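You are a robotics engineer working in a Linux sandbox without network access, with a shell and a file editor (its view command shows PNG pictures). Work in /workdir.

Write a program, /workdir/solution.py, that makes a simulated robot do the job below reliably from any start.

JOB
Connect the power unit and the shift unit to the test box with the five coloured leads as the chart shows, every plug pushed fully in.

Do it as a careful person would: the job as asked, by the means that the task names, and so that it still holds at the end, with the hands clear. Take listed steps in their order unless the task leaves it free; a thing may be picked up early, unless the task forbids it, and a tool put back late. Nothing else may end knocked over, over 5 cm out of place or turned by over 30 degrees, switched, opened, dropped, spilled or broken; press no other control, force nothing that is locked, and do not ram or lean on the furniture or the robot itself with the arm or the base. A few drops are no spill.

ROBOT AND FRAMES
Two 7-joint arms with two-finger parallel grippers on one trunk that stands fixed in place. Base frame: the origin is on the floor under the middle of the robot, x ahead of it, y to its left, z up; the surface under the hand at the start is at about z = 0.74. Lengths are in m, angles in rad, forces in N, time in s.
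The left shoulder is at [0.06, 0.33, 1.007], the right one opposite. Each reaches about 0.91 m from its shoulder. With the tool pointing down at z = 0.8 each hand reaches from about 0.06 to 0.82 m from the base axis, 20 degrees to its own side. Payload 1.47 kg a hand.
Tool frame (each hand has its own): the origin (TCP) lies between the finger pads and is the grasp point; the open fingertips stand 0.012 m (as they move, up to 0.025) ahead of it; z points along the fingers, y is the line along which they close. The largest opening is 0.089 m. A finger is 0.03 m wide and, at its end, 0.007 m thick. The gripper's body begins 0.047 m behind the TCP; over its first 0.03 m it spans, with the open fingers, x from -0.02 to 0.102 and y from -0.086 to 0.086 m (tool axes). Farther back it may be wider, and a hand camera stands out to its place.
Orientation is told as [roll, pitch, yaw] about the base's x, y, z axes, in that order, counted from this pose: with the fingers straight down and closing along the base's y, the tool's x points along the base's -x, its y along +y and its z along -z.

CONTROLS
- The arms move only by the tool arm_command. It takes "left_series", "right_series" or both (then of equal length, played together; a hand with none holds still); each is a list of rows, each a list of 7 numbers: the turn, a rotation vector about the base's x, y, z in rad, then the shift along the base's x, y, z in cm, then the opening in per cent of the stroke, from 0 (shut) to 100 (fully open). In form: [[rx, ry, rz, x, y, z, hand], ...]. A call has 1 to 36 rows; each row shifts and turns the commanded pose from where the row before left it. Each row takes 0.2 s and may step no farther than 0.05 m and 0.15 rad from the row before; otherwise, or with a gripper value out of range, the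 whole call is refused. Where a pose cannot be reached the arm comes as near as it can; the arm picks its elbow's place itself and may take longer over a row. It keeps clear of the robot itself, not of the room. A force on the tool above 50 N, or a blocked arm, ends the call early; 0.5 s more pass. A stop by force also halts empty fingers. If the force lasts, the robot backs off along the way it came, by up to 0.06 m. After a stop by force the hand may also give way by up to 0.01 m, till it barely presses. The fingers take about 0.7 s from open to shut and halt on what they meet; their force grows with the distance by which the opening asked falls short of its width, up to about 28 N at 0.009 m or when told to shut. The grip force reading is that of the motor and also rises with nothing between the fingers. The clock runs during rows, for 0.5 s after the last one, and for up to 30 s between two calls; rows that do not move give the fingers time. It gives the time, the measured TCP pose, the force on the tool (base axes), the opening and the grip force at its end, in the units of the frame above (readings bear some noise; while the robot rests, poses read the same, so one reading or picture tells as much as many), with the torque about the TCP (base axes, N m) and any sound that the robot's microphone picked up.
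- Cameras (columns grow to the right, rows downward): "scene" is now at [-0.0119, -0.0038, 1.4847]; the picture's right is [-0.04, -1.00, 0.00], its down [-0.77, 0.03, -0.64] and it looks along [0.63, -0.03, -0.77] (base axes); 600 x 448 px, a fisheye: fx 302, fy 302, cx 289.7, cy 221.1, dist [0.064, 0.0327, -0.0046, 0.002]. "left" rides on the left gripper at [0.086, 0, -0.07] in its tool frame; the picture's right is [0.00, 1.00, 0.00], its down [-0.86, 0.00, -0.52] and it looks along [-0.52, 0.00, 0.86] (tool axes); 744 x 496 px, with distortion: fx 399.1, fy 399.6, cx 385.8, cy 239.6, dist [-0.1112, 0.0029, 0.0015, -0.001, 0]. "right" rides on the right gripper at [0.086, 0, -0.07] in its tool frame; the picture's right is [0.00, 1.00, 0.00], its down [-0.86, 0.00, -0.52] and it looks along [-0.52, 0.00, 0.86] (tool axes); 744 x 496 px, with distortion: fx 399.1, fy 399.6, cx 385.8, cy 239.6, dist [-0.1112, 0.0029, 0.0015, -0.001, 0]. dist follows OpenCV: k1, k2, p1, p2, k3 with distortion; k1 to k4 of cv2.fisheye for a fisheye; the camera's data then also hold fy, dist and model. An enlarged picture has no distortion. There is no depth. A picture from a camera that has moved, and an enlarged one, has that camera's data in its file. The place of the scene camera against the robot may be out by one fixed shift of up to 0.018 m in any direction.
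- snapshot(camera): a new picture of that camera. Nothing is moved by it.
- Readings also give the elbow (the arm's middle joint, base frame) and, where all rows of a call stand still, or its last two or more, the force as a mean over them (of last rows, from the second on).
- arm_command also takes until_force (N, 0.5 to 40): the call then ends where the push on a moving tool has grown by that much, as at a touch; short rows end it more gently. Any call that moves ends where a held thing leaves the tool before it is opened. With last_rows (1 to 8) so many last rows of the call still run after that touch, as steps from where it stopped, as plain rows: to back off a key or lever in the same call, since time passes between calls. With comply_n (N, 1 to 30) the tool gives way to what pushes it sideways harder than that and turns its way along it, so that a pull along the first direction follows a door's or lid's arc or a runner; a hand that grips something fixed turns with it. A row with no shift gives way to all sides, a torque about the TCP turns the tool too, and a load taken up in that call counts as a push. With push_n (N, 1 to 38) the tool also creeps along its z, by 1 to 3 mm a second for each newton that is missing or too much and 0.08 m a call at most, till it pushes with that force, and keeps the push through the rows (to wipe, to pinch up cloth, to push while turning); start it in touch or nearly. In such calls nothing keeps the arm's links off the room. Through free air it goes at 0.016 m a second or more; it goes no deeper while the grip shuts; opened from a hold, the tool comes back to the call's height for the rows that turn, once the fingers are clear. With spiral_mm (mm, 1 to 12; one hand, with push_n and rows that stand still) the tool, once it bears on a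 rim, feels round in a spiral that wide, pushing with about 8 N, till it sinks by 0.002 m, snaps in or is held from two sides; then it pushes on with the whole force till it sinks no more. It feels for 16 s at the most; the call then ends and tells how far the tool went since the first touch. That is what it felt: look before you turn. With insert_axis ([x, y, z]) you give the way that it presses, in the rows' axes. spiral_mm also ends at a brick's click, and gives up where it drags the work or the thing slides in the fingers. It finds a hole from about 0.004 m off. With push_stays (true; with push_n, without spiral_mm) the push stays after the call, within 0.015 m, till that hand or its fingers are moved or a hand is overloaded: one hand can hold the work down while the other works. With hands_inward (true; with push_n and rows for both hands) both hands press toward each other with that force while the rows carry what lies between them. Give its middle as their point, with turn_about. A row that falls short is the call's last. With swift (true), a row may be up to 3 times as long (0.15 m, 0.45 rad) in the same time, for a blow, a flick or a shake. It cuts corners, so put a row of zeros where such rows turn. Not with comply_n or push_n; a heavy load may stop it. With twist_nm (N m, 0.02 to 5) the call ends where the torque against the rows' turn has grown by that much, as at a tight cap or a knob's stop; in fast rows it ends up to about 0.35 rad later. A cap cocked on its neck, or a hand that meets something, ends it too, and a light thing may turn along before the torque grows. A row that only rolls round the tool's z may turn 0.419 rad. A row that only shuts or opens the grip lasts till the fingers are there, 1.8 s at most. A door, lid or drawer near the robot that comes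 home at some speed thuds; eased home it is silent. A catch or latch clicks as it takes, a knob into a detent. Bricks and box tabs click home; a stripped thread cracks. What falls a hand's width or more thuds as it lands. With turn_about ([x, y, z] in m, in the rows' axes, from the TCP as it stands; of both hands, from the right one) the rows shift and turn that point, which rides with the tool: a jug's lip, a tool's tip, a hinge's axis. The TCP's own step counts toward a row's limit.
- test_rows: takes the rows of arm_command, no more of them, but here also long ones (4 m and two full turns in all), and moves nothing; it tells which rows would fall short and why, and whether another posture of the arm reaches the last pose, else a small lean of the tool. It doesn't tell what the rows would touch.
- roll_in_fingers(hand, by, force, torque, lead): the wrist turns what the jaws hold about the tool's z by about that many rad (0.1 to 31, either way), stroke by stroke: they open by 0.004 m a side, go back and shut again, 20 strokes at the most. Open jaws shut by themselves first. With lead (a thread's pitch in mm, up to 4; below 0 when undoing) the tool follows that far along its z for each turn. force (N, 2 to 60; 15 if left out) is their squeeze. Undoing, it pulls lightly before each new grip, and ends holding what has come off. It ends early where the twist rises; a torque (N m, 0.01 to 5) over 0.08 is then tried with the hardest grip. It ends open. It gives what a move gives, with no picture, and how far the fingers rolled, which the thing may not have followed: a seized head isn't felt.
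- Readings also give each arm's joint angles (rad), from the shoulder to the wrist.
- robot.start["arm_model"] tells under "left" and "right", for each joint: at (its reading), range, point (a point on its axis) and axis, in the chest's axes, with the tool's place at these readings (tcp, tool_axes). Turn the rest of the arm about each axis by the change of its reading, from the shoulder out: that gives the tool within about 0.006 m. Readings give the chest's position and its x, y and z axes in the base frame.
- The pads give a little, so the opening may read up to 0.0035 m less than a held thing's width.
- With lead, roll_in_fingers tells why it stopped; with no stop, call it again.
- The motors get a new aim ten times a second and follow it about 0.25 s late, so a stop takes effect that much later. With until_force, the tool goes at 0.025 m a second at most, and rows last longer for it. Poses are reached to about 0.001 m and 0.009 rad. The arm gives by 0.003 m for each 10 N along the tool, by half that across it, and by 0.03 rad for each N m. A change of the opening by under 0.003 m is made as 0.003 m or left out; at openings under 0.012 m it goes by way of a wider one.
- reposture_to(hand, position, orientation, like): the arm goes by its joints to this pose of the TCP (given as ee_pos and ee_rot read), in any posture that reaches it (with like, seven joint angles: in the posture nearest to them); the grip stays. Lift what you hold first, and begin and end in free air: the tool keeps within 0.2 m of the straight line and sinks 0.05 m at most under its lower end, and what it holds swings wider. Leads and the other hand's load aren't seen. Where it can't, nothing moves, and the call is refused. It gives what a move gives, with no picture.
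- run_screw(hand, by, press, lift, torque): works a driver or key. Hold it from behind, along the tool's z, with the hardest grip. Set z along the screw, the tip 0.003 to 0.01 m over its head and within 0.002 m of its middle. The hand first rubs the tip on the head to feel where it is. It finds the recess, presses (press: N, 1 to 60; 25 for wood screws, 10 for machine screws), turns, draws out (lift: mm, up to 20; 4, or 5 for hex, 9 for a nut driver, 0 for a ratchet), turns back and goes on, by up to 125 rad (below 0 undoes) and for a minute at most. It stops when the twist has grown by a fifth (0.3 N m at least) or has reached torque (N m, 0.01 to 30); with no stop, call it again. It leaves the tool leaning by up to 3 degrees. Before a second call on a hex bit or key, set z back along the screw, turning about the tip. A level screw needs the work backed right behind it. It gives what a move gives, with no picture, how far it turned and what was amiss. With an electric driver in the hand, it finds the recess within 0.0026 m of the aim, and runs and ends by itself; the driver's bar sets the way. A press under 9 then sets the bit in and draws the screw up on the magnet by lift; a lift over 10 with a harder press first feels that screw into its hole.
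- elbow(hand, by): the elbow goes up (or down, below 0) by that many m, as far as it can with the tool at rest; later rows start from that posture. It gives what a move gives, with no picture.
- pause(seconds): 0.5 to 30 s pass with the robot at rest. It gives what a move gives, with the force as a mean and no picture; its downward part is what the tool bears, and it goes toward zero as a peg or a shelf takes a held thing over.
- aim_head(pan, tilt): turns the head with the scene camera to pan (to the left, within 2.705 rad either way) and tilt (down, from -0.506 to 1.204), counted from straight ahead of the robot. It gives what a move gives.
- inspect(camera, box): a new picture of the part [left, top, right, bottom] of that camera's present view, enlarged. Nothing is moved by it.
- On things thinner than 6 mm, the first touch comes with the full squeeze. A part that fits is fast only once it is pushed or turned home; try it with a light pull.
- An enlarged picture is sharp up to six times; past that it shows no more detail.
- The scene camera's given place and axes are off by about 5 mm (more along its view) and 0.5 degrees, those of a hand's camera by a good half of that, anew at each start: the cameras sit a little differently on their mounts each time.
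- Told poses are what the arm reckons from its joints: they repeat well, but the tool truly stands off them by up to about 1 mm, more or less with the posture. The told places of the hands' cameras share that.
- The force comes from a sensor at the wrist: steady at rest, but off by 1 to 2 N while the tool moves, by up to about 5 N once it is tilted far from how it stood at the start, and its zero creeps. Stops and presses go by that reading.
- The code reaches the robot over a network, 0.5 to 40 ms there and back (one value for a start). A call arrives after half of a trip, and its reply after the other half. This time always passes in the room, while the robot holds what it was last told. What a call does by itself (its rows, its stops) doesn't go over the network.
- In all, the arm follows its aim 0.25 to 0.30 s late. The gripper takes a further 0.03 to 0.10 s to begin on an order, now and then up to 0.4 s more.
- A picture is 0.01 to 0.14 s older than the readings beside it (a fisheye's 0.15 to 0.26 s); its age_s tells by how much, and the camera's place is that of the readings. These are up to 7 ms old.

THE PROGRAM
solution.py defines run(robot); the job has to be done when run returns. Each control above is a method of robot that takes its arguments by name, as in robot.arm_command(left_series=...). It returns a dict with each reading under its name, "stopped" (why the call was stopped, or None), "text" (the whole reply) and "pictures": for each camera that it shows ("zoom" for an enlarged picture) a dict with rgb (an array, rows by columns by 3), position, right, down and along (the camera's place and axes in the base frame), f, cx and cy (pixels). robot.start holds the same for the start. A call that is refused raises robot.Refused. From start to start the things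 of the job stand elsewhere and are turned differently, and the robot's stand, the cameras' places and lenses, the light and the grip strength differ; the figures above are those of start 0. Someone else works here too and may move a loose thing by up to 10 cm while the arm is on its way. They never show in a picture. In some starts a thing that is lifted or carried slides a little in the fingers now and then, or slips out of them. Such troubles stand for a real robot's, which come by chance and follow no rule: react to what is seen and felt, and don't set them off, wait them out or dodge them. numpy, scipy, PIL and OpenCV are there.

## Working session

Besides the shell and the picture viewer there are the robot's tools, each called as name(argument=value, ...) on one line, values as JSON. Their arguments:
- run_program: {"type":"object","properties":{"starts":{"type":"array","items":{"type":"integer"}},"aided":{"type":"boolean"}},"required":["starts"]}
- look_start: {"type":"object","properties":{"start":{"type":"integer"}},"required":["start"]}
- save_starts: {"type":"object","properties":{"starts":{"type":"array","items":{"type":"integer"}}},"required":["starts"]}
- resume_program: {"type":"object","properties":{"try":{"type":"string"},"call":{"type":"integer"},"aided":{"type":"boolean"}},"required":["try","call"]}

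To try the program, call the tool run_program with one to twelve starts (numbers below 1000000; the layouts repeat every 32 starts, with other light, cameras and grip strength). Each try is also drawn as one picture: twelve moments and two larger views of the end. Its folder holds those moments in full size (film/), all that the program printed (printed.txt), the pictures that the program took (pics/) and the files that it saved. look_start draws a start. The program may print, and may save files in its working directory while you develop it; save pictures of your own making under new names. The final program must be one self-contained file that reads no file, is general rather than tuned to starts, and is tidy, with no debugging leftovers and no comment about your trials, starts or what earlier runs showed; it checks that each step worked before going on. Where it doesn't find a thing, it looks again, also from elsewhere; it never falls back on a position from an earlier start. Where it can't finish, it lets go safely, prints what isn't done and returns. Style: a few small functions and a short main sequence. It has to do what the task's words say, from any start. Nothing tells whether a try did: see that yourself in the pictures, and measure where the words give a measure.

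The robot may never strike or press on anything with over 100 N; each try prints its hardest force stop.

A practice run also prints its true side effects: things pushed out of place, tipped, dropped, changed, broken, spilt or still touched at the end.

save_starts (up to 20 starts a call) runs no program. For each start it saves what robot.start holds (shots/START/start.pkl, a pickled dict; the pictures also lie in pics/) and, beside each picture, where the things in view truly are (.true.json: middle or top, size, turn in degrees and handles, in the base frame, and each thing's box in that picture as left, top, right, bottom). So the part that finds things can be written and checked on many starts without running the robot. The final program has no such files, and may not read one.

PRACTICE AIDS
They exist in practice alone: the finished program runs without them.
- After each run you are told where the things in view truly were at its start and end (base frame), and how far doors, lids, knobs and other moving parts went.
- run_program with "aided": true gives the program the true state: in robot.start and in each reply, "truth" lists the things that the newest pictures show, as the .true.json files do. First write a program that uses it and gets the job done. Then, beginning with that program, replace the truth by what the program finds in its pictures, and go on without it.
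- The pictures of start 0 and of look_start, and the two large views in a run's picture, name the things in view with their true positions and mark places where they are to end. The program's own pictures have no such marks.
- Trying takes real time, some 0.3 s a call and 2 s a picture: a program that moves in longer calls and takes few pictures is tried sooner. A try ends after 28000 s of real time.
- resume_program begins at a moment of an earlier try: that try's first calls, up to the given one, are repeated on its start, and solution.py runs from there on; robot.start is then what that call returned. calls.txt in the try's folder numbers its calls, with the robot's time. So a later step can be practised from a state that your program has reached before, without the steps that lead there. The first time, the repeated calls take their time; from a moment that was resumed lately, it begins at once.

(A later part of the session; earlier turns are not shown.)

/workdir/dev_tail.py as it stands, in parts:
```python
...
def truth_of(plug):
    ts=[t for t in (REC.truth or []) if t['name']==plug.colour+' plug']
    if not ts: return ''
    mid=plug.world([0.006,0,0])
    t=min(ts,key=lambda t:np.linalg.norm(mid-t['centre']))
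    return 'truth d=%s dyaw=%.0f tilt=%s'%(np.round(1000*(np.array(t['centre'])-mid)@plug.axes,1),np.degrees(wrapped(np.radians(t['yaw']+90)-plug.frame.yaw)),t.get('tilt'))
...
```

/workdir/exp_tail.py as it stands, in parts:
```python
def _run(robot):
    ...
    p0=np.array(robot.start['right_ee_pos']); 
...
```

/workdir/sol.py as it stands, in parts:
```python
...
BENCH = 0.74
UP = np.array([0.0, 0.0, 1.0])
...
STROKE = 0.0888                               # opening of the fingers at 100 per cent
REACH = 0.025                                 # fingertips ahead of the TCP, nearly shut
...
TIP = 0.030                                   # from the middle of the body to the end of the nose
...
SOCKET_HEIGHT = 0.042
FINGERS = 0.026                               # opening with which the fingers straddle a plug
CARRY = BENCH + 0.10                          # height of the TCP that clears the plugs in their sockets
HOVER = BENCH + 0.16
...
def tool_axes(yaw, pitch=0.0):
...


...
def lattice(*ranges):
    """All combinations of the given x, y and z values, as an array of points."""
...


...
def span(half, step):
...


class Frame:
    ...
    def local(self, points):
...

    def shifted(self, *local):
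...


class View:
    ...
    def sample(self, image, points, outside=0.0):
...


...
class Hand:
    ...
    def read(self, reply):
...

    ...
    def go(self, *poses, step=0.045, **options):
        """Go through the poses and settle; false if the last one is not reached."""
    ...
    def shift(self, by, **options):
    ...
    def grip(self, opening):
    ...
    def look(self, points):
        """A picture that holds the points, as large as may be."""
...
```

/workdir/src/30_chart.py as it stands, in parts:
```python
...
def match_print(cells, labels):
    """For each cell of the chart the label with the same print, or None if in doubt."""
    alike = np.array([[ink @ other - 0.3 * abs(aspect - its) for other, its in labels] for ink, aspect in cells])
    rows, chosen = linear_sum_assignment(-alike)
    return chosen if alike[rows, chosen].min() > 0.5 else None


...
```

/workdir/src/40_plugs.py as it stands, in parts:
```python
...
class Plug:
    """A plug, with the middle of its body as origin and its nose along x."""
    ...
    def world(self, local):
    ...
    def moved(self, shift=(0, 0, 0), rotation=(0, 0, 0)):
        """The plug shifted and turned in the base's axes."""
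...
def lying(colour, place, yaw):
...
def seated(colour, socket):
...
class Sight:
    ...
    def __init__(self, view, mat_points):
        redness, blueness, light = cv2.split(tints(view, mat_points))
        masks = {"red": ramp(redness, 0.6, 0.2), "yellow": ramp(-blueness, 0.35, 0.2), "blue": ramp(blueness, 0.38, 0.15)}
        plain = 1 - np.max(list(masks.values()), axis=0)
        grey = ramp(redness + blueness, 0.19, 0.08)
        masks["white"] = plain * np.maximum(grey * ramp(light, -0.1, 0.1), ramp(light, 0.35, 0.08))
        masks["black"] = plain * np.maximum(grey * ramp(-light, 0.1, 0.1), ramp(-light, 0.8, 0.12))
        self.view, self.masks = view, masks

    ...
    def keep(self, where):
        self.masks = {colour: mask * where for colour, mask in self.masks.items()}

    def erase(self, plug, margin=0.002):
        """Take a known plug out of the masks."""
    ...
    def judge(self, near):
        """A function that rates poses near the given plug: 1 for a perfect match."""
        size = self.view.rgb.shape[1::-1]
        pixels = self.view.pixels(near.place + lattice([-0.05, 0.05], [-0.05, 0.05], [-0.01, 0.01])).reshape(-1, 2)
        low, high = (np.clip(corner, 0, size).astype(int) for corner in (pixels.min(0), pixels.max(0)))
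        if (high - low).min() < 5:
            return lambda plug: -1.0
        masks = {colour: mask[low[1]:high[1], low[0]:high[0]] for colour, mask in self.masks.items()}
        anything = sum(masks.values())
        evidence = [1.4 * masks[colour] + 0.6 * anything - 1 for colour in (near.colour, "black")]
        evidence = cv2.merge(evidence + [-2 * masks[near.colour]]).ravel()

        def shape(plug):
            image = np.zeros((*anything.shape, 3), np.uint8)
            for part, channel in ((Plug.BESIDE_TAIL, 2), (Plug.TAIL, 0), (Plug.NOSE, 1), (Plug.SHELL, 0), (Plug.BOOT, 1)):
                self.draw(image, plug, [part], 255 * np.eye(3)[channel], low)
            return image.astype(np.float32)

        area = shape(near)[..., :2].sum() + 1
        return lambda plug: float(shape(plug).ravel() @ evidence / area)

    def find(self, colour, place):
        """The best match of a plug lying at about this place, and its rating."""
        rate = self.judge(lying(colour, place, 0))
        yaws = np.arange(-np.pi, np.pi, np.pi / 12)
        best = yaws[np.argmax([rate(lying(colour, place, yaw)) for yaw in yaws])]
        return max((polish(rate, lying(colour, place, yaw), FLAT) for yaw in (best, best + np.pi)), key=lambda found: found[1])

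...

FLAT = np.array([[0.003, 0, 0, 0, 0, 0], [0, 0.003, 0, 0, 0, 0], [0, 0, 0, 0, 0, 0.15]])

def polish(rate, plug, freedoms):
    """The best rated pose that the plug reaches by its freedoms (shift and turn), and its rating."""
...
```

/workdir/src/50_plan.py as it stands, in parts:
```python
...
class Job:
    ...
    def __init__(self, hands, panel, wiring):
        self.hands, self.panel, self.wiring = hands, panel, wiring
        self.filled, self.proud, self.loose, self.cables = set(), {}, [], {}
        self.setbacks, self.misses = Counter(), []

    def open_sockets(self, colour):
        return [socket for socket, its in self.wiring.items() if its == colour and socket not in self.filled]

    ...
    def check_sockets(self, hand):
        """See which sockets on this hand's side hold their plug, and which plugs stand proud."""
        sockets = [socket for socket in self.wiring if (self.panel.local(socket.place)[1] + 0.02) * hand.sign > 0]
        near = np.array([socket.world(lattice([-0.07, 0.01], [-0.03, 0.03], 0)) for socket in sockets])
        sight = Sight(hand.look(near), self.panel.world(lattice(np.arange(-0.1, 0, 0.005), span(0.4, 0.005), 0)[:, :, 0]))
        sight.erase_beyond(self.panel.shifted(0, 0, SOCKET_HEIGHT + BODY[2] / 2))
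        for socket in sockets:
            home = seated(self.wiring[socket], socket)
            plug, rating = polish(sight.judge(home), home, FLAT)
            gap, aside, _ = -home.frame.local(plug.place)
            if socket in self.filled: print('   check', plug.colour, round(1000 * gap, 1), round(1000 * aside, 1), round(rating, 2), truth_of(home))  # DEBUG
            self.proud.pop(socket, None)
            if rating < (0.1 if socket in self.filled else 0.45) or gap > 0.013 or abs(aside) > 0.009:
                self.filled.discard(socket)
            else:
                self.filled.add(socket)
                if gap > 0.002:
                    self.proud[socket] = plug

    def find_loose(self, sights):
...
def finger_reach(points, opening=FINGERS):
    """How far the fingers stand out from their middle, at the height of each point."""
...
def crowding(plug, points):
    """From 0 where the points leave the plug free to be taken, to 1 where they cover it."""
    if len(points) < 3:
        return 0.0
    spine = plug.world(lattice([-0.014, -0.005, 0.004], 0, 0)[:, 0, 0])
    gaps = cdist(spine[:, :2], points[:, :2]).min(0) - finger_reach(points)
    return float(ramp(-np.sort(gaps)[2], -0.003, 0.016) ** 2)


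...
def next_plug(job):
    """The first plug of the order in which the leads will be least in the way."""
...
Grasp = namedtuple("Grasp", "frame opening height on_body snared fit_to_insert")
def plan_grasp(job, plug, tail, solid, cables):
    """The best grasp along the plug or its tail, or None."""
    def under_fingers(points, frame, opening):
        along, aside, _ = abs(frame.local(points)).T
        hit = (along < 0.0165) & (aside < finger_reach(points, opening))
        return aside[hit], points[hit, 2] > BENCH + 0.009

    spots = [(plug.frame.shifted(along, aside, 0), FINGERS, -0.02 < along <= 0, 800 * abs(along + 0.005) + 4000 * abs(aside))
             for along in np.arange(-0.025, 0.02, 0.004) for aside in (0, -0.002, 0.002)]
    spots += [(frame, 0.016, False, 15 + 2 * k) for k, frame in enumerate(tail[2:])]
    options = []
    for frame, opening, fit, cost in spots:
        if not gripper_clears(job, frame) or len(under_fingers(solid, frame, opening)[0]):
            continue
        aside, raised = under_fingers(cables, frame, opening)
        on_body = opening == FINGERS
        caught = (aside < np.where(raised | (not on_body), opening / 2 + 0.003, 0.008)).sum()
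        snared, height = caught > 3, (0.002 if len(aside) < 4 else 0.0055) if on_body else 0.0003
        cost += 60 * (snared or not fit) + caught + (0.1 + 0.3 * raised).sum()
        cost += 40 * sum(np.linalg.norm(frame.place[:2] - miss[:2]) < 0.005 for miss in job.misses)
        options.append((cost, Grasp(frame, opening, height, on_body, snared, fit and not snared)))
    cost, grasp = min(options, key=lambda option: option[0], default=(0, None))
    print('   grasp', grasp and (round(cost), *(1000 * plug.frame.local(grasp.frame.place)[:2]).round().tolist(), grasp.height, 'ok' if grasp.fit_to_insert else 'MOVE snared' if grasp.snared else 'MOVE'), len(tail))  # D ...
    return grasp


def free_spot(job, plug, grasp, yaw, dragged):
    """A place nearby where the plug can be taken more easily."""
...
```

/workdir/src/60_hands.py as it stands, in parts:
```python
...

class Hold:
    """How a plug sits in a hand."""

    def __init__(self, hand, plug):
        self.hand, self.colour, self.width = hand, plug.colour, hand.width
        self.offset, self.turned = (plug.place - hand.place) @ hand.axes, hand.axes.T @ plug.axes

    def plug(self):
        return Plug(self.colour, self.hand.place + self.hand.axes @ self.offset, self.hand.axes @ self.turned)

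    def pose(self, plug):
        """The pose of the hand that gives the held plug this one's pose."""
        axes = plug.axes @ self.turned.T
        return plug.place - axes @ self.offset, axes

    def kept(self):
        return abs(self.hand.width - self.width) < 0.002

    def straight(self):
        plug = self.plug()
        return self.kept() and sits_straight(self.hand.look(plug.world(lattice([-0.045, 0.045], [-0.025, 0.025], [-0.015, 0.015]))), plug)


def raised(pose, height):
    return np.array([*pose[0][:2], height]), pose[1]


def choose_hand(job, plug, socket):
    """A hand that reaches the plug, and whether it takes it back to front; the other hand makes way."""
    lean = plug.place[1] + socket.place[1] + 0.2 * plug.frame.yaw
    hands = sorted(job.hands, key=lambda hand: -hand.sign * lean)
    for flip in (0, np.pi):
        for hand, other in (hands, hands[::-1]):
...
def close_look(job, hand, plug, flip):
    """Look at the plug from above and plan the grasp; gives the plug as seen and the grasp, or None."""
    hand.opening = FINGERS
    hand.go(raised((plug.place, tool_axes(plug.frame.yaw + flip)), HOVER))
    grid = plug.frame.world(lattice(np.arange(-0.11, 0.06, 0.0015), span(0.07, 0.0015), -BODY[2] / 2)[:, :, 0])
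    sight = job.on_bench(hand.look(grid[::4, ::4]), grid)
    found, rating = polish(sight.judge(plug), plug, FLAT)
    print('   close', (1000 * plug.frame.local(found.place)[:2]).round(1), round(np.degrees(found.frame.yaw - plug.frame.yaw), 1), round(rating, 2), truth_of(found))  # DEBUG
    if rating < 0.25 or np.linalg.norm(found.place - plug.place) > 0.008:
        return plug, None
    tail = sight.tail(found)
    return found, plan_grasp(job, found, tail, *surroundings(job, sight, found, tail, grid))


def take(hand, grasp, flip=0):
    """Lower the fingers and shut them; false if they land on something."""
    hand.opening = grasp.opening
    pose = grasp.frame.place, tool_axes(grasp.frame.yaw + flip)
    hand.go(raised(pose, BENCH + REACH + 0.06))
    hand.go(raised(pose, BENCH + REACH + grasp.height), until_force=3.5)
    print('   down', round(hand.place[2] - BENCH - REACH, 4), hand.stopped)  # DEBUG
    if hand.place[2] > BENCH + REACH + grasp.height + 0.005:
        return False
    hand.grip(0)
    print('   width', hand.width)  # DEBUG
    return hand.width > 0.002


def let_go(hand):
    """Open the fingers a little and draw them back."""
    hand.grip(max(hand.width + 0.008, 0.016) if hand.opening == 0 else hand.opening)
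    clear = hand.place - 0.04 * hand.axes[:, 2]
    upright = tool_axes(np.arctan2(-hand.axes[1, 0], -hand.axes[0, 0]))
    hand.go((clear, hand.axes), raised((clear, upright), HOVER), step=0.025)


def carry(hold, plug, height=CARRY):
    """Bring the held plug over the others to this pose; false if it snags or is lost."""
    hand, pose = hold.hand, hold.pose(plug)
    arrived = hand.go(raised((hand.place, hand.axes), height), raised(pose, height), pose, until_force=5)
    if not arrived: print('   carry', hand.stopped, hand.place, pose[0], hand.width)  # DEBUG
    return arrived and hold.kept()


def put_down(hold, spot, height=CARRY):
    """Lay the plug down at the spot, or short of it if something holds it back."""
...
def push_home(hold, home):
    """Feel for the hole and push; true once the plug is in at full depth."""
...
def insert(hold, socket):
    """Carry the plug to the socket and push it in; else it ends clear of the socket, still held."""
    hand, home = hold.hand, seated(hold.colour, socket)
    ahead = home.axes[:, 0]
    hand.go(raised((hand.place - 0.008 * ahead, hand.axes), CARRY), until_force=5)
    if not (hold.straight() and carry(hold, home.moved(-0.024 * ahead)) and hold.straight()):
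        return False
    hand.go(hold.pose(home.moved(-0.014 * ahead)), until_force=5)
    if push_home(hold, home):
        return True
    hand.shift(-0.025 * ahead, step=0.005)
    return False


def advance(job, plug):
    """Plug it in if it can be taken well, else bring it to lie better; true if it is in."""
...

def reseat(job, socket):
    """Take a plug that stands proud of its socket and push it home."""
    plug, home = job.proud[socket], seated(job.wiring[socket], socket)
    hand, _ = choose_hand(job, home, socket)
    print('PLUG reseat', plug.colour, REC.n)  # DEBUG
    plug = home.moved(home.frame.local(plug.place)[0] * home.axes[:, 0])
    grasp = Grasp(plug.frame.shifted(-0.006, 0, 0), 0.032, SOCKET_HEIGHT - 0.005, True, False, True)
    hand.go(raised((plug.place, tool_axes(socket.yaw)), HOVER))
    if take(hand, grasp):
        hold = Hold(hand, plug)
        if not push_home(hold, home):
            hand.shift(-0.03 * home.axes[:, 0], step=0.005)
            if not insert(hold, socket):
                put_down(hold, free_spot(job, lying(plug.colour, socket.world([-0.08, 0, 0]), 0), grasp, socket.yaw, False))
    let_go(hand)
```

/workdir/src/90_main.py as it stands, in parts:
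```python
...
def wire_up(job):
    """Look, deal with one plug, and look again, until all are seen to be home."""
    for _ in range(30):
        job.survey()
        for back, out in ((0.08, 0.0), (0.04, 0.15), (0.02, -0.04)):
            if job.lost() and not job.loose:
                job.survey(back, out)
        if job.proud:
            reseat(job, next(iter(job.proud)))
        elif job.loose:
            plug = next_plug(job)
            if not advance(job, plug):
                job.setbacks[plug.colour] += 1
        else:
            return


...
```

```bash
cd /workdir && rm -f exp_tail.py && python3 - <<'E'
import re
def sub(path, old, new, count=1):
    s=open(path).read(); assert old in s,(path,old); open(path,'w').write(s.replace(old,new,count))

# chart
sub('src/30_chart.py','''    rows, chosen = linear_sum_assignment(-alike)
    return chosen if alike[rows, chosen].min() > 0.5 else None''','''    rows, chosen = linear_sum_assignment(-alike)
    clear = (alike[rows, chosen] > 0.5) & (alike.argmax(1) == chosen)
    return chosen if clear.sum() >= len(cells) - 1 else None''')

# plugs
p='src/40_plugs.py'
sub(p,'self.view, self.masks = view, masks','self.view, self.masks, self.known = view, masks, np.ones(light.shape, bool)')
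sub(p,'''        self.masks = {colour: mask * where for colour, mask in self.masks.items()}
''','''        self.masks = {colour: mask * where for colour, mask in self.masks.items()}
        self.known &= where
''')
sub(p,'''        masks = {colour: mask[low[1]:high[1], low[0]:high[0]] for colour, mask in self.masks.items()}
''','''        window = np.s_[low[1]:high[1], low[0]:high[0]]
        masks = {colour: mask[window] for colour, mask in self.masks.items()}
''')
sub(p,'evidence = [1.4 * masks[colour] + 0.6 * anything - 1 for colour in (near.colour, "black")]','evidence = [1.4 * masks[colour] + 0.6 * anything - self.known[window] for colour in (near.colour, "black")]')
sub(p,'''        return max((polish(rate, lying(colour, place, yaw), FLAT) for yaw in (best, best + np.pi)), key=lambda found: found[1])''',
'''        both_ways = [polish(rate, lying(colour, place, yaw)) for yaw in (best, best + np.pi)]
        return max(both_ways, key=lambda match: match[1] + 0.06 * np.cos(match[0].frame.yaw))''')
s=open(p).read(); i=s.index('FLAT = np.array')
s=s[:i]+'''def polish(rate, plug):
    """The best rated pose that the plug reaches by sliding and turning on its level, and its rating."""
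    def pose(steps):
        return plug.moved([0.003 * steps[0], 0.003 * steps[1], 0], 0.15 * steps[2] * UP)

    fit = minimize(lambda steps: -rate(pose(steps)), np.zeros(3), method="Nelder-Mead",
                   options={"initial_simplex": np.eye(4, 3, -1), "xatol": 0.03, "fatol": 0.002})
    return pose(fit.x), -fit.fun


def slippage(view, plug):
    """By how much a held plug is tilted nose down and raised, going by its cross edges."""
    logs = np.log(cv2.blur(cv2.GaussianBlur(view.rgb, (0, 0), 2), (9, 1)) + 8)
    slope = np.sqrt(np.minimum(abs(cv2.Sobel(logs, cv2.CV_32F, 0, 1)).max(2), 0.27))
    sides, middle = [-0.0075, -0.0068, 0.0068, 0.0075], [-0.003, -0.001, 0.001, 0.003]
    edges = np.vstack([lattice(*edge).reshape(-1, 3) for edge in (
        (TIP, middle, 0.0036), (0.0177, sides + middle, 0.0067), (-0.0177, middle, 0.0067), (-0.0177, sides, -0.0067))])
    tilts, rises = span(0.5, 0.02), span(0.011, 0.0004)
    poses = np.array([plug.moved(rotation=tilt * plug.axes[:, 1]).world(edges) for tilt in tilts])
    fits = view.sample(slope, poses[:, None] + rises[:, None, None] * plug.axes[:, 2]).mean(2)
    tilt, rise = np.unravel_index(fits.argmax(), fits.shape)
    print('   fit', round(-np.degrees(tilts[tilt])), round(fits[abs(tilts) < 0.07][:, abs(rises) < 0.004].max() / fits.max(), 2), round(1000 * rises[rise], 1), truth_of(plug))  # DEBUG
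    if fits[abs(tilts) < 0.07][:, abs(rises) < 0.004].max() > 0.93 * fits.max():
        return 0.0, 0.0
    return tilts[tilt], rises[rise]
'''
open(p,'w').write(s)

# plan
p='src/50_plan.py'
sub(p,'self.filled, self.proud, self.loose, self.cables = set(), {}, [], {}','self.filled, self.proud, self.first_gaps, self.loose, self.cables = set(), {}, {}, [], {}')
sub(p,'polish(sight.judge(home), home, FLAT)','polish(sight.judge(home), home)')
sub(p,'''                self.filled.discard(socket)
            else:
                self.filled.add(socket)
                if gap > 0.002:
                    self.proud[socket] = plug
''','''                self.filled.discard(socket)
                continue
            self.filled.add(socket)
            if gap > min(self.first_gaps.setdefault(socket, gap) + 0.0009, 0.0025):
                self.proud[socket] = plug
''')
sub(p,'''    def open_sockets(self''','''    def note_pushed(self, socket):
        self.filled.add(socket)
        self.first_gaps.pop(socket, None)

    def open_sockets(self''')
sub(p,'''    gaps = cdist(spine[:, :2], points[:, :2]).min(0) - finger_reach(points)
''','''    needed = np.where(points[:, 2] > BENCH + 0.009, finger_reach(points), 0.008)
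    gaps = cdist(spine[:, :2], points[:, :2]).min(0) - needed
''')
sub(p,'''        return aside[hit], points[hit, 2] > BENCH + 0.009
''','''        return points[hit], aside[hit] < opening / 2 + 0.003
''')
sub(p,'''        aside, raised = under_fingers(cables, frame, opening)
        on_body = opening == FINGERS
        caught = (aside < np.where(raised | (not on_body), opening / 2 + 0.003, 0.008)).sum()
        snared, height = caught > 3, (0.002 if len(aside) < 4 else 0.0055) if on_body else 0.0003
        cost += 60 * (snared or not fit) + caught + (0.1 + 0.3 * raised).sum()
''','''        points, between = under_fingers(cables, frame, opening)
        hanging, on_body = points[:, 2] > BENCH + 0.009, opening == FINGERS
        on_top = (abs(plug.frame.local(points))[:, :2] < [0.017, 0.008]).all(1)
        caught = (between & (hanging | on_top | (not on_body))).sum()
        snared, height = caught > 3, (0.002 if len(points) < 4 else 0.0055) if on_body else 0.0003
        cost += 60 * (snared or not fit) + 20 * snared + caught + (0.1 + 0.3 * hanging).sum()
''')

# hands
p='src/60_hands.py'
s=open(p).read()
i=s.index('class Hold:'); j=s.index('def raised(')
s=s[:i]+'''class Hold:
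    """How a plug sits in a hand."""

    def __init__(self, hand, plug):
        self.hand, self.colour, self.width = hand, plug.colour, hand.width
        self.note(plug)

    def note(self, plug):
        self.offset, self.turned = (plug.place - self.hand.place) @ self.hand.axes, self.hand.axes.T @ plug.axes

    def plug(self):
        return Plug(self.colour, self.hand.place + self.hand.axes @ self.offset, self.hand.axes @ self.turned)

    def pose(self, plug):
        """The pose of the hand that gives the held plug this one's pose."""
        axes = plug.axes @ self.turned.T
        return plug.place - axes @ self.offset, axes

    def kept(self):
        return abs(self.hand.width - self.width) < 0.002

    def usable(self):
        """Look how the plug sits now; false if it is gone or too far askew to be plugged in."""
        plug = self.plug()
        tilt, rise = slippage(self.hand.look(plug.world(lattice(*np.outer([0.045, 0.025, 0.015], [-1, 1])))), plug)
        if not (self.kept() and -0.11 < self.turned[2, 0] + tilt < 0.45 and abs(rise) < 0.005):
            return False
        self.note(plug.moved(rise * plug.axes[:, 2], tilt * plug.axes[:, 1]))
        return True


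'''+s[j:]
open(p,'w').write(s)
sub(p,'polish(sight.judge(plug), plug, FLAT)','polish(sight.judge(plug), plug)')
sub(p,'''    hand.go(raised(pose, BENCH + REACH + 0.06))
    hand.go(raised(pose, BENCH + REACH + grasp.height), until_force=3.5)
''','''    level = BENCH + REACH + grasp.height
    hand.go(raised(pose, CARRY))
    hand.go(*(raised(pose, level + rest) for rest in np.linspace(0.014, 0, 8)), until_force=3.5)
''')
sub(p,'if hand.place[2] > BENCH + REACH + grasp.height + 0.005:','if hand.place[2] > level + 0.005:')
s=open(p).read()
i=s.index('def let_go('); j=s.index('def carry(')
s=s[:i]+'''def let_go(hand, room):
    """Open the fingers by so much and draw them back; wider if something hangs on them."""
    for opening in (hand.opening or hand.width + room, 0.06, STROKE):
        hand.grip(opening)
        clear = hand.place - 0.04 * hand.axes[:, 2]
        upright = tool_axes(np.arctan2(-hand.axes[1, 0], -hand.axes[0, 0]))
        if hand.go((clear, hand.axes), raised((clear, upright), max(clear[2], HOVER)), until_force=3):
            return
        print('   hung', hand.stopped, hand.place)  # DEBUG


'''+s[j:]
open(p,'w').write(s)
sub(p,'if not (hold.straight() and carry(hold, home.moved(-0.024 * ahead)) and hold.straight()):','if not (hold.usable() and carry(hold, home.moved(-0.024 * ahead)) and hold.usable()):')
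sub(p,'''    let_go(hand)
    if done:
        job.filled.add(socket)
''','''    let_go(hand, 0.008 if done else 0.028)
    if done:
        job.note_pushed(socket)
''')
s=open(p).read()
i=s.index('def reseat(')
s=s[:i]+'''def reseat(job, socket):
    """Take a plug that stands proud of its socket and push it home; one that jams is laid down again."""
    home = seated(job.wiring[socket], socket)
    plug = home.moved(home.frame.local(job.proud[socket].place)[0] * home.axes[:, 0])
    grasp = Grasp(plug.frame.shifted(-0.006, 0, 0), 0.032, SOCKET_HEIGHT - 0.005, True, False, True)
    hand, _ = choose_hand(job, home, socket)
    print('PLUG reseat', plug.colour, REC.n)  # DEBUG
    hand.go(raised((plug.place, tool_axes(socket.yaw)), HOVER))
    if take(hand, grasp):
        hold = Hold(hand, plug)
        if push_home(hold, home) or home.frame.local(hold.plug().place)[0] > -0.003:
            job.note_pushed(socket)
        else:
            hand.shift(-0.03 * home.axes[:, 0], step=0.005)
            put_down(hold, free_spot(job, lying(plug.colour, socket.world([-0.08, 0, 0]), 0), grasp, socket.yaw, False))
    let_go(hand, 0.012)
'''
open(p,'w').write(s)

p='src/90_main.py'
sub(p,'''        if job.proud:
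            reseat(job, next(iter(job.proud)))
        elif job.loose:
            plug = next_plug(job)
            if not advance(job, plug):
                job.setbacks[plug.colour] += 1
''','''        if job.loose:
            plug = next_plug(job)
            if not advance(job, plug):
                job.setbacks[plug.colour] += 1
        elif job.proud:
            reseat(job, next(iter(job.proud)))
''')
E
./build.sh; cat t8.py | head -40
```

```text
# offline: survey + planning on recorded pictures
import sys,time,re
from tools import *
import solution as S
from solution import *
np.set_printoptions(precision=3,suppress=True,linewidth=200)
class T: truth=None; n=0
S.REC=T
def setup(d):
    r=rep(d); r.i=0; return r,prepare(r)
def feed(job,r,n):
    ks=sorted(r.file)
    a,b=[(a,b) for a,b in zip(ks,ks[1:]) if b==a+1 and r.log[a][1]['camera']=='left' and r.log[b][1]['camera']=='right' and b<n][-1]
    T.truth=(r.log[a][2].get('truth') or [])+(r.log[b][2].get('truth') or [])
    for h,i in zip(job.hands,(a,b)):
        h.go=lambda *a,**k:True
        h.look=lambda p,i=i,h=h:View(r.reply(i)['pictures']['zoom']).correct(h.mount)
    job.survey()
def closeup(job,r,n,plug):
    i=min(k for k in r.file if k>=n); h=job.hands[r.log[i][1]['camera']=='right']
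    h.look=lambda p:View(r.reply(i)['pictures']['zoom']).correct(h.mount)
    return close_look(job,h,plug,0)
if __name__=='__main__':
  for d,n,col in (('014_start13',224,'white'),('014_start13',231,'black'),('014_start19',232,'white'),('014_start19',239,'blue'),('014_start3',240,'black'),('014_start5',184,'red')):
    r,job=setup(d); t=time.time()
    import io,contextlib
    with contextlib.redirect_stdout(io.StringIO()): feed(job,r,n)
    print(d,len(job.filled),len(job.loose),len(job.proud)); next_plug(job)
    p=min([p for p in job.loose if p.colour==col],key=lambda p:p.place[1])
    p,g=closeup(job,r,n,p)
    if g: print('   spot',1000*(free_spot(job,p,g,p.frame.yaw,g.snared or not g.on_body).place-p.place),time.time()-t)
```

run_program(starts=[1,11,19,2,4,6,9,10,12,14], aided=true)

```text
start 1: the program ran to its end; ended at 699 s after 483 calls; force stops 0; side effects: none; picture: runs/019_start1/film.png
truly, at the start (base frame, m): red lead middle [0.33, 0.372, 0.743]; red plug middle [0.442, 0.321, 0.747], turned -128.0 degrees; red plug middle [0.408, 0.276, 0.747], turned -128.0 degrees; yellow lead middle [0.296, 0.19, 0.743]; yellow plug middle [0.418, 0.177, 0.747], turned -109.0 degrees; yellow plug middle [0.399, 0.124, 0.747], turned -109.0 degrees; blue lead middle [0.282, 0.014, 0.743]; blue plug middle [0.406, 0.014, 0.747], turned -77.0 degrees; blue plug middle [0.393, 0.068, 0.747], turned -77.0 degrees; white lead middle [0.267, -0.114, 0.744]; white plug middle [0.39, -0.117, 0.748], turned -78.0 degrees; white plug middle [0.379, -0.062, 0.747], turned -80.0 degrees; black lead middle [0.304, -0.166, 0.744]; black plug middle [0.392, -0.252, 0.747], turned -120.0 degrees; black plug middle [0.422, -0.204, 0.747],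 turned -122.0 degrees
truly, at the end (base frame, m): red lead middle [0.357, 0.154, 0.767]; red plug middle [0.463, 0.263, 0.782], turned -90.0 degrees; red plug middle [0.463, 0.045, 0.782], turned -91.0 degrees; yellow lead middle [0.348, 0.148, 0.762]; yellow plug middle [0.463, 0.207, 0.782], turned -90.0 degrees; yellow plug middle [0.463, 0.09, 0.782], turned -90.0 degrees; blue lead middle [0.354, -0.097, 0.767]; blue plug middle [0.463, -0.194, 0.782], turned -90.0 degrees; blue plug middle [0.463, 0.0, 0.782], turned -90.0 degrees; white lead middle [0.329, -0.091, 0.754]; white plug middle [0.422, -0.099, 0.747], turned -69.0 degrees; white plug middle [0.463, -0.045, 0.782], turned -90.0 degrees; black lead middle [0.351, -0.172, 0.762]; black plug middle [0.463, -0.245, 0.782], turned -91.0 degrees; black plug middle [0.461, -0.092, 0.781], turned -84.0 degrees
! filled 9 setbacks {'white': 21}

start 11: the program ran to its end; ended at 470 s after 273 calls; force stops 0; side effects: none; picture: runs/019_start11/film.png
truly, at the start (base frame, m): red lead middle [0.304, 0.197, 0.743]; red plug middle [0.421, 0.232, 0.747], turned -84.0 degrees; red plug middle [0.426, 0.177, 0.747], turned -89.0 degrees; yellow lead middle [0.314, 0.104, 0.743]; yellow plug middle [0.436, 0.086, 0.747], turned -112.0 degrees; yellow plug middle [0.416, 0.037, 0.747], turned -112.0 degrees; blue lead middle [0.277, -0.092, 0.743]; blue plug middle [0.4, -0.097, 0.747], turned -79.0 degrees; blue plug middle [0.389, -0.042, 0.747], turned -79.0 degrees; white lead middle [0.265, -0.238, 0.746]; white plug middle [0.383, -0.207, 0.748], turned -60.0 degrees; white plug middle [0.358, -0.156, 0.747], turned -62.0 degrees; black lead middle [0.257, -0.27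, 0.743]; black plug middle [0.378, -0.305, 0.747], turned -96.0 degrees; black plug middle [0.372, -0.262, 0.747], turned -102.0 degrees
truly, at the end (base frame, m): red lead middle [0.358, 0.105, 0.768]; red plug middle [0.463, 0.213, 0.782], turned -90.0 degrees; red plug middle [0.463, -0.005, 0.782], turned -91.0 degrees; yellow lead middle [0.348, 0.101, 0.762]; yellow plug middle [0.463, 0.157, 0.782], turned -90.0 degrees; yellow plug middle [0.463, 0.04, 0.782], turned -90.0 degrees; blue lead middle [0.354, -0.148, 0.767]; blue plug middle [0.463, -0.245, 0.782], turned -90.0 degrees; blue plug middle [0.463, -0.05, 0.782], turned -90.0 degrees; white lead middle [0.365, -0.22, 0.767]; white plug middle [0.463, -0.345, 0.782], turned -90.0 degrees; white plug middle [0.463, -0.095, 0.782], turned -89.0 degrees; black lead middle [0.35, -0.218, 0.763]; black plug middle [0.463, -0.295, 0.782], turned -90.0 degrees; black plug middle [0.463, -0.14, 0.782], turned -89.0 degrees
! filled 10 setbacks {'blue': 1}

start 19: the program ran to its end; ended at 620 s after 439 calls; force stops 0; side effects: none; picture: runs/019_start19/film.png
truly, at the start (base frame, m): red lead middle [0.258, 0.302, 0.743]; red plug middle [0.38, 0.284, 0.747], turned -112.0 degrees; red plug middle [0.359, 0.232, 0.747], turned -112.0 degrees; yellow lead middle [0.331, 0.21, 0.743]; yellow plug middle [0.451, 0.224, 0.747], turned -123.0 degrees; yellow plug middle [0.421, 0.177, 0.747], turned -123.0 degrees; blue lead middle [0.311, -0.039, 0.744]; blue plug middle [0.427, 0.008, 0.747], turned -58.0 degrees; blue plug middle [0.39, 0.054, 0.747], turned -54.0 degrees; white lead middle [0.284, -0.071, 0.744]; white plug middle [0.396, -0.117, 0.747], turned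 -101.0 degrees; white plug middle [0.408, -0.064, 0.748], turned -98.0 degrees; black lead middle [0.248, -0.14, 0.743]; black plug middle [0.335, -0.227, 0.747], turned -122.0 degrees; black plug middle [0.365, -0.18, 0.747], turned -122.0 degrees
truly, at the end (base frame, m): red lead middle [0.358, 0.154, 0.766]; red plug middle [0.463, 0.263, 0.782], turned -90.0 degrees; red plug middle [0.463, 0.045, 0.782], turned -90.0 degrees; yellow lead middle [0.364, 0.118, 0.763]; yellow plug middle [0.463, 0.207, 0.782], turned -90.0 degrees; yellow plug middle [0.463, 0.09, 0.782], turned -90.0 degrees; blue lead middle [0.341, -0.068, 0.748]; blue plug middle [0.435, 0.013, 0.747], turned -35.0 degrees; blue plug middle [0.383, 0.047, 0.747], turned -33.0 degrees; white lead middle [0.365, -0.167, 0.766]; white plug middle [0.463, -0.295, 0.782], turned -91.0 degrees; white plug middle [0.462, -0.045, 0.781], turned -90.0 degrees; black lead middle [0.351, -0.172, 0.761]; black plug middle [0.463, -0.245, 0.782], turned -90.0 degrees; black plug middle [0.463, -0.09, 0.782], turned -90.0 degrees
! filled 8 setbacks {'blue': 21, 'red': 1}

start 2: the program ran to its end; ended at 521 s after 305 calls; force stops 0; side effects: none; picture: runs/019_start2/film.png
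truly, at the start (base frame, m): red lead middle [0.385, 0.234, 0.743]; red plug middle [0.506, 0.215, 0.747], turned -112.0 degrees; red plug middle [0.485, 0.163, 0.747], turned -112.0 degrees; yellow lead middle [0.357, 0.09, 0.743]; yellow plug middle [0.48, 0.086, 0.747], turned -105.0 degrees; yellow plug middle [0.465, 0.032, 0.747], turned -105.0 degrees; blue lead middle [0.313, -0.031, 0.743]; blue plug middle [0.422, -0.089, 0.747], turned -105.0 degrees; blue plug middle [0.436, -0.034, 0.747], turned -105.0 degrees; white lead middle [0.315, -0.143, 0.743]; white plug middle [0.422, -0.203, 0.747], turned -106.0 degrees; white plug middle [0.438, -0.149, 0.747], turned -106.0 degrees; black lead middle [0.378, -0.326, 0.743]; black plug middle [0.497, -0.357, 0.747], turned -91.0 degrees; black plug middle [0.498, -0.301, 0.747], turned -91.0 degrees
truly, at the end (base frame, m): red lead middle [0.408, 0.105, 0.768]; red plug middle [0.513, 0.213, 0.782], turned -90.0 degrees; red plug middle [0.513, -0.005, 0.782], turned -91.0 degrees; yellow lead middle [0.398, 0.098, 0.762]; yellow plug middle [0.513, 0.157, 0.782], turned -90.0 degrees; yellow plug middle [0.513, 0.04, 0.782], turned -90.0 degrees; blue lead middle [0.405, -0.148, 0.762]; blue plug middle [0.513, -0.245, 0.782], turned -91.0 degrees; blue plug middle [0.513, -0.05, 0.782], turned -89.0 degrees; white lead middle [0.415, -0.22, 0.767]; white plug middle [0.513, -0.345, 0.782], turned -90.0 degrees; white plug middle [0.513, -0.095, 0.782], turned -90.0 degrees; black lead middle [0.4, -0.218, 0.763]; black plug middle [0.513, -0.295, 0.782], turned -90.0 degrees; black plug middle [0.513, -0.14, 0.782], turned -89.0 degrees
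! filled 10 setbacks {'red': 2, 'white': 1}

start 4: the program ran to its end; ended at 661 s after 382 calls; force stops 0; side effects: none; picture: runs/019_start4/film.png
truly, at the start (base frame, m): red lead middle [0.334, 0.382, 0.743]; red plug middle [0.456, 0.366, 0.747], turned -110.0 degrees; red plug middle [0.437, 0.313, 0.747], turned -110.0 degrees; yellow lead middle [0.3, 0.237, 0.743]; yellow plug middle [0.421, 0.216, 0.747], turned -113.0 degrees; yellow plug middle [0.399, 0.165, 0.747], turned -113.0 degrees; blue lead middle [0.273, 0.087, 0.743]; blue plug middle [0.368, 0.009, 0.747], turned -116.0 degrees; blue plug middle [0.393, 0.059, 0.747], turned -116.0 degrees; white lead middle [0.295, -0.064, 0.743]; white plug middle [0.413, -0.1, 0.747], turned -94.0 degrees; white plug middle [0.416, -0.045, 0.747], turned -94.0 degrees; black lead middle [0.335, -0.158, 0.743]; black plug middle [0.437, -0.227, 0.747], turned -111.0 degrees; black plug middle [0.457, -0.175, 0.747], turned -111.0 degrees
truly, at the end (base frame, m): red lead middle [0.358, 0.204, 0.768]; red plug middle [0.463, 0.313, 0.782], turned -90.0 degrees; red plug middle [0.463, 0.095, 0.782], turned -91.0 degrees; yellow lead middle [0.348, 0.198, 0.761]; yellow plug middle [0.463, 0.257, 0.782], turned -89.0 degrees; yellow plug middle [0.463, 0.14, 0.782], turned -90.0 degrees; blue lead middle [0.363, -0.066, 0.763]; blue plug middle [0.463, -0.145, 0.782], turned -90.0 degrees; blue plug middle [0.463, 0.05, 0.782], turned -89.0 degrees; white lead middle [0.366, -0.115, 0.764]; white plug middle [0.463, -0.245, 0.782], turned -90.0 degrees; white plug middle [0.463, 0.005, 0.782], turned -88.0 degrees; black lead middle [0.354, -0.109, 0.762]; black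 plug middle [0.463, -0.195, 0.782], turned -90.0 degrees; black plug middle [0.463, -0.04, 0.782], turned -89.0 degrees
! filled 10 setbacks {'black': 6, 'red': 1}

start 6: the program ran to its end; ended at 544 s after 309 calls; force stops 0; side effects: none; picture: runs/019_start6/film.png
truly, at the start (base frame, m): red lead middle [0.378, 0.205, 0.743]; red plug middle [0.477, 0.279, 0.747], turned -66.0 degrees; red plug middle [0.499, 0.227, 0.747], turned -66.0 degrees; yellow lead middle [0.283, 0.059, 0.744]; yellow plug middle [0.405, 0.076, 0.747], turned -94.0 degrees; yellow plug middle [0.399, 0.021, 0.747], turned -96.0 degrees; blue lead middle [0.364, 0.088, 0.743]; blue plug middle [0.479, 0.044, 0.747], turned -98.0 degrees; blue plug middle [0.487, 0.099, 0.747], turned -98.0 degrees; white lead middle [0.309, -0.149, 0.743]; white plug middle [0.427, -0.182, 0.747], turned -92.0 degrees; white plug middle [0.429, -0.126, 0.747], turned -92.0 degrees; black lead middle [0.26, -0.259, 0.743]; black plug middle [0.373, -0.308, 0.747], turned -100.0 degrees; black plug middle [0.383, -0.253, 0.747], turned -100.0 degrees
truly, at the end (base frame, m): red lead middle [0.408, 0.103, 0.769]; red plug middle [0.513, 0.213, 0.782], turned -90.0 degrees; red plug middle [0.513, -0.005, 0.782], turned -90.0 degrees; yellow lead middle [0.414, 0.059, 0.763]; yellow plug middle [0.513, 0.157, 0.782], turned -89.0 degrees; yellow plug middle [0.513, 0.04, 0.782], turned -89.0 degrees; blue lead middle [0.423, -0.11, 0.775]; blue plug middle [0.513, -0.244, 0.782], turned -91.0 degrees; blue plug middle [0.513, -0.049, 0.782], turned -91.0 degrees; white lead middle [0.414, -0.22, 0.77]; white plug middle [0.513, -0.344, 0.782], turned -91.0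 degrees; white plug middle [0.513, -0.095, 0.782], turned -89.0 degrees; black lead middle [0.401, -0.218, 0.762]; black plug middle [0.513, -0.295, 0.782], turned -90.0 degrees; black plug middle [0.513, -0.14, 0.782], turned -90.0 degrees
! filled 10 setbacks {'white': 1, 'yellow': 1, 'blue': 1}

start 9: the program ran to its end; ended at 466 s after 289 calls; force stops 0; side effects: none; picture: runs/019_start9/film.png
truly, at the start (base frame, m): red lead middle [0.288, 0.196, 0.743]; red plug middle [0.403, 0.241, 0.747], turned -82.0 degrees; red plug middle [0.411, 0.185, 0.747], turned -82.0 degrees; yellow lead middle [0.286, 0.046, 0.743]; yellow plug middle [0.379, 0.127, 0.747], turned -62.0 degrees; yellow plug middle [0.404, 0.076, 0.747], turned -65.0 degrees; blue lead middle [0.265, -0.021, 0.744]; blue plug middle [0.381, -0.045, 0.747], turned -89.0 degrees; blue plug middle [0.388, -0.012, 0.747], turned -96.0 degrees; white lead middle [0.259, -0.123, 0.743]; white plug middle [0.376, -0.16, 0.747], turned -95.0 degrees; white plug middle [0.38, -0.105, 0.747], turned -95.0 degrees; black lead middle [0.32, -0.272, 0.743]; black plug middle [0.434, -0.318, 0.747], turned -99.0 degrees; black plug middle [0.443, -0.263, 0.747], turned -99.0 degrees
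truly, at the end (base frame, m): red lead middle [0.358, 0.154, 0.768]; red plug middle [0.463, 0.263, 0.782], turned -89.0 degrees; red plug middle [0.463, 0.045, 0.782], turned -90.0 degrees; yellow lead middle [0.348, 0.147, 0.762]; yellow plug middle [0.463, 0.207, 0.782], turned -90.0 degrees; yellow plug middle [0.463, 0.09, 0.782], turned -90.0 degrees; blue lead middle [0.355, -0.098, 0.761]; blue plug middle [0.463, -0.195, 0.781], turned -91.0 degrees; blue plug middle [0.463, 0.0, 0.782], turned -89.0 degrees; white lead middle [0.365, -0.17, 0.768]; white plug middle [0.463, -0.295, 0.782], turned -90.0 degrees; white plug middle [0.463, -0.045, 0.782], turned -89.0 degrees; black lead middle [0.35, -0.169, 0.763]; black plug middle [0.463, -0.245, 0.782], turned -90.0 degrees; black plug middle [0.463, -0.09, 0.782], turned -89.0 degrees
! filled 10 setbacks {'red': 1, 'white': 1}

start 10: the program ran to its end; ended at 431 s after 257 calls; force stops 0; side effects: none; picture: runs/019_start10/film.png
truly, at the start (base frame, m): red lead middle [0.244, 0.254, 0.743]; red plug middle [0.365, 0.235, 0.747], turned -112.0 degrees; red plug middle [0.344, 0.183, 0.747], turned -112.0 degrees; yellow lead middle [0.297, 0.098, 0.743]; yellow plug middle [0.413, 0.137, 0.747], turned -85.0 degrees; yellow plug middle [0.418, 0.081, 0.747], turned -85.0 degrees; blue lead middle [0.295, -0.028, 0.743]; blue plug middle [0.418, -0.031, 0.747], turned -78.0 degrees; blue plug middle [0.406, 0.023, 0.747], turned -78.0 degrees; white lead middle [0.293, -0.105, 0.743]; white plug middle [0.412, -0.133, 0.747], turned -91.0 degrees; white plug middle [0.413, -0.077, 0.747], turned -91.0 degrees; black lead middle [0.302, -0.309, 0.743]; black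 plug middle [0.417, -0.265, 0.747], turned -56.0 degrees; black plug middle [0.385, -0.218, 0.747], turned -56.0 degrees
truly, at the end (base frame, m): red lead middle [0.357, 0.155, 0.768]; red plug middle [0.463, 0.263, 0.782], turned -89.0 degrees; red plug middle [0.463, 0.045, 0.782], turned -91.0 degrees; yellow lead middle [0.348, 0.147, 0.762]; yellow plug middle [0.463, 0.207, 0.782], turned -90.0 degrees; yellow plug middle [0.463, 0.09, 0.782], turned -90.0 degrees; blue lead middle [0.355, -0.097, 0.762]; blue plug middle [0.463, -0.195, 0.782], turned -91.0 degrees; blue plug middle [0.463, 0.0, 0.782], turned -89.0 degrees; white lead middle [0.365, -0.17, 0.768]; white plug middle [0.463, -0.295, 0.782], turned -90.0 degrees; white plug middle [0.463, -0.045, 0.782], turned -89.0 degrees; black lead middle [0.35, -0.169, 0.763]; black plug middle [0.463, -0.245, 0.782], turned -90.0 degrees; black plug middle [0.463, -0.09, 0.782], turned -89.0 degrees
! filled 10 setbacks {}

start 12: the program ran to its end; ended at 56 s after 51 calls; force stops 0; side effects: none; picture: runs/019_start12/film.png
truly, at the start (base frame, m): red lead middle [0.332, 0.271, 0.743]; red plug middle [0.436, 0.336, 0.747], turned -71.0 degrees; red plug middle [0.454, 0.283, 0.747], turned -71.0 degrees; yellow lead middle [0.348, 0.111, 0.743]; yellow plug middle [0.447, 0.185, 0.747], turned -67.0 degrees; yellow plug middle [0.468, 0.133, 0.747], turned -67.0 degrees; blue lead middle [0.312, 0.056, 0.745]; blue plug middle [0.434, 0.019, 0.747], turned -94.0 degrees; blue plug middle [0.428, 0.081, 0.747], turned -96.0 degrees; white lead middle [0.341, -0.105, 0.743]; white plug middle [0.464, -0.116, 0.747], turned -82.0 degrees; white plug middle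 [0.455, -0.06, 0.747], turned -82.0 degrees; black lead middle [0.359, -0.23, 0.743]; black plug middle [0.482, -0.222, 0.747], turned -73.0 degrees; black plug middle [0.466, -0.168, 0.747], turned -73.0 degrees
truly, at the end (base frame, m): red lead middle [0.332, 0.271, 0.743]; red plug middle [0.436, 0.336, 0.747], turned -71.0 degrees; red plug middle [0.454, 0.283, 0.747], turned -71.0 degrees; yellow lead middle [0.348, 0.111, 0.743]; yellow plug middle [0.447, 0.185, 0.747], turned -67.0 degrees; yellow plug middle [0.468, 0.133, 0.747], turned -67.0 degrees; blue lead middle [0.312, 0.056, 0.745]; blue plug middle [0.434, 0.019, 0.747], turned -94.0 degrees; blue plug middle [0.428, 0.081, 0.747], turned -96.0 degrees; white lead middle [0.341, -0.105, 0.743]; white plug middle [0.464, -0.116, 0.747], turned -82.0 degrees; white plug middle [0.455, -0.06, 0.747], turned -82.0 degrees; black lead middle [0.359, -0.23, 0.743]; black plug middle [0.482, -0.222, 0.747], turned -73.0 degrees; black plug middle [0.466, -0.168, 0.747], turned -73.0 degrees
Traceback (most recent call last):
  File "solution.py", line 1026, in run
    try: _run(rec)
         ~~~~^^^^^
  File "solution.py", line 996, in run
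    job = prepare(robot)
  File "solution.py", line 975, in prepare
    return Job(hands, panel, read_chart(robot, [box[0][1] for box in boxes], sockets))
                             ~~~~~~~~~~^^^^^^^^^^^^^^^^^^^^^^^^^^^^^^^^^^^^^^^^^^^^^^
  File "solution.py", line 396, in read_chart
    raise Trouble("the chart cannot be read")
<run_path>.Trouble: the chart cannot be read

start 14: the program ran to its end; ended at 779 s after 481 calls; force stops 0; side effects: none; picture: runs/019_start14/film.png
truly, at the start (base frame, m): red lead middle [0.353, 0.184, 0.743]; red plug middle [0.468, 0.229, 0.747], turned -82.0 degrees; red plug middle [0.476, 0.173, 0.747], turned -82.0 degrees; yellow lead middle [0.377, 0.061, 0.743]; yellow plug middle [0.486, 0.115, 0.747], turned -74.0 degrees; yellow plug middle [0.501, 0.062, 0.747], turned -81.0 degrees; blue lead middle [0.383, -0.059, 0.743]; blue plug middle [0.507, -0.07, 0.747], turned -81.0 degrees; blue plug middle [0.496, -0.014, 0.747], turned -85.0 degrees; white lead middle [0.408, -0.2, 0.744]; white plug middle [0.538, -0.193, 0.747], turned -78.0 degrees; white plug middle [0.508, -0.142, 0.747], turned -79.0 degrees; black lead middle [0.395, -0.239, 0.744]; black plug middle [0.499, -0.31, 0.747], turned -110.0 degrees; black plug middle [0.515, -0.25, 0.747], turned -111.0 degrees
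truly, at the end (base frame, m): red lead middle [0.458, 0.104, 0.768]; red plug middle [0.563, 0.213, 0.782], turned -89.0 degrees; red plug middle [0.563, -0.005, 0.782], turned -90.0 degrees; yellow lead middle [0.448, 0.097, 0.762]; yellow plug middle [0.563, 0.157, 0.782], turned -90.0 degrees; yellow plug middle [0.563, 0.04, 0.782], turned -90.0 degrees; blue lead middle [0.454, -0.148, 0.765]; blue plug middle [0.563, -0.245, 0.782], turned -90.0 degrees; blue plug middle [0.563, -0.05, 0.782], turned -89.0 degrees; white lead middle [0.466, -0.22, 0.774]; white plug middle [0.563, -0.345, 0.782], turned -90.0 degrees; white plug middle [0.563, -0.095, 0.782], turned -90.0 degrees; black lead middle [0.45, -0.216, 0.762]; black plug middle [0.563, -0.294, 0.782], turned -91.0 degrees; black plug middle [0.563, -0.14, 0.782], turned -90.0 degrees
! filled 10 setbacks {'white': 11, 'black': 3, 'blue': 1, 'red': 1}
```

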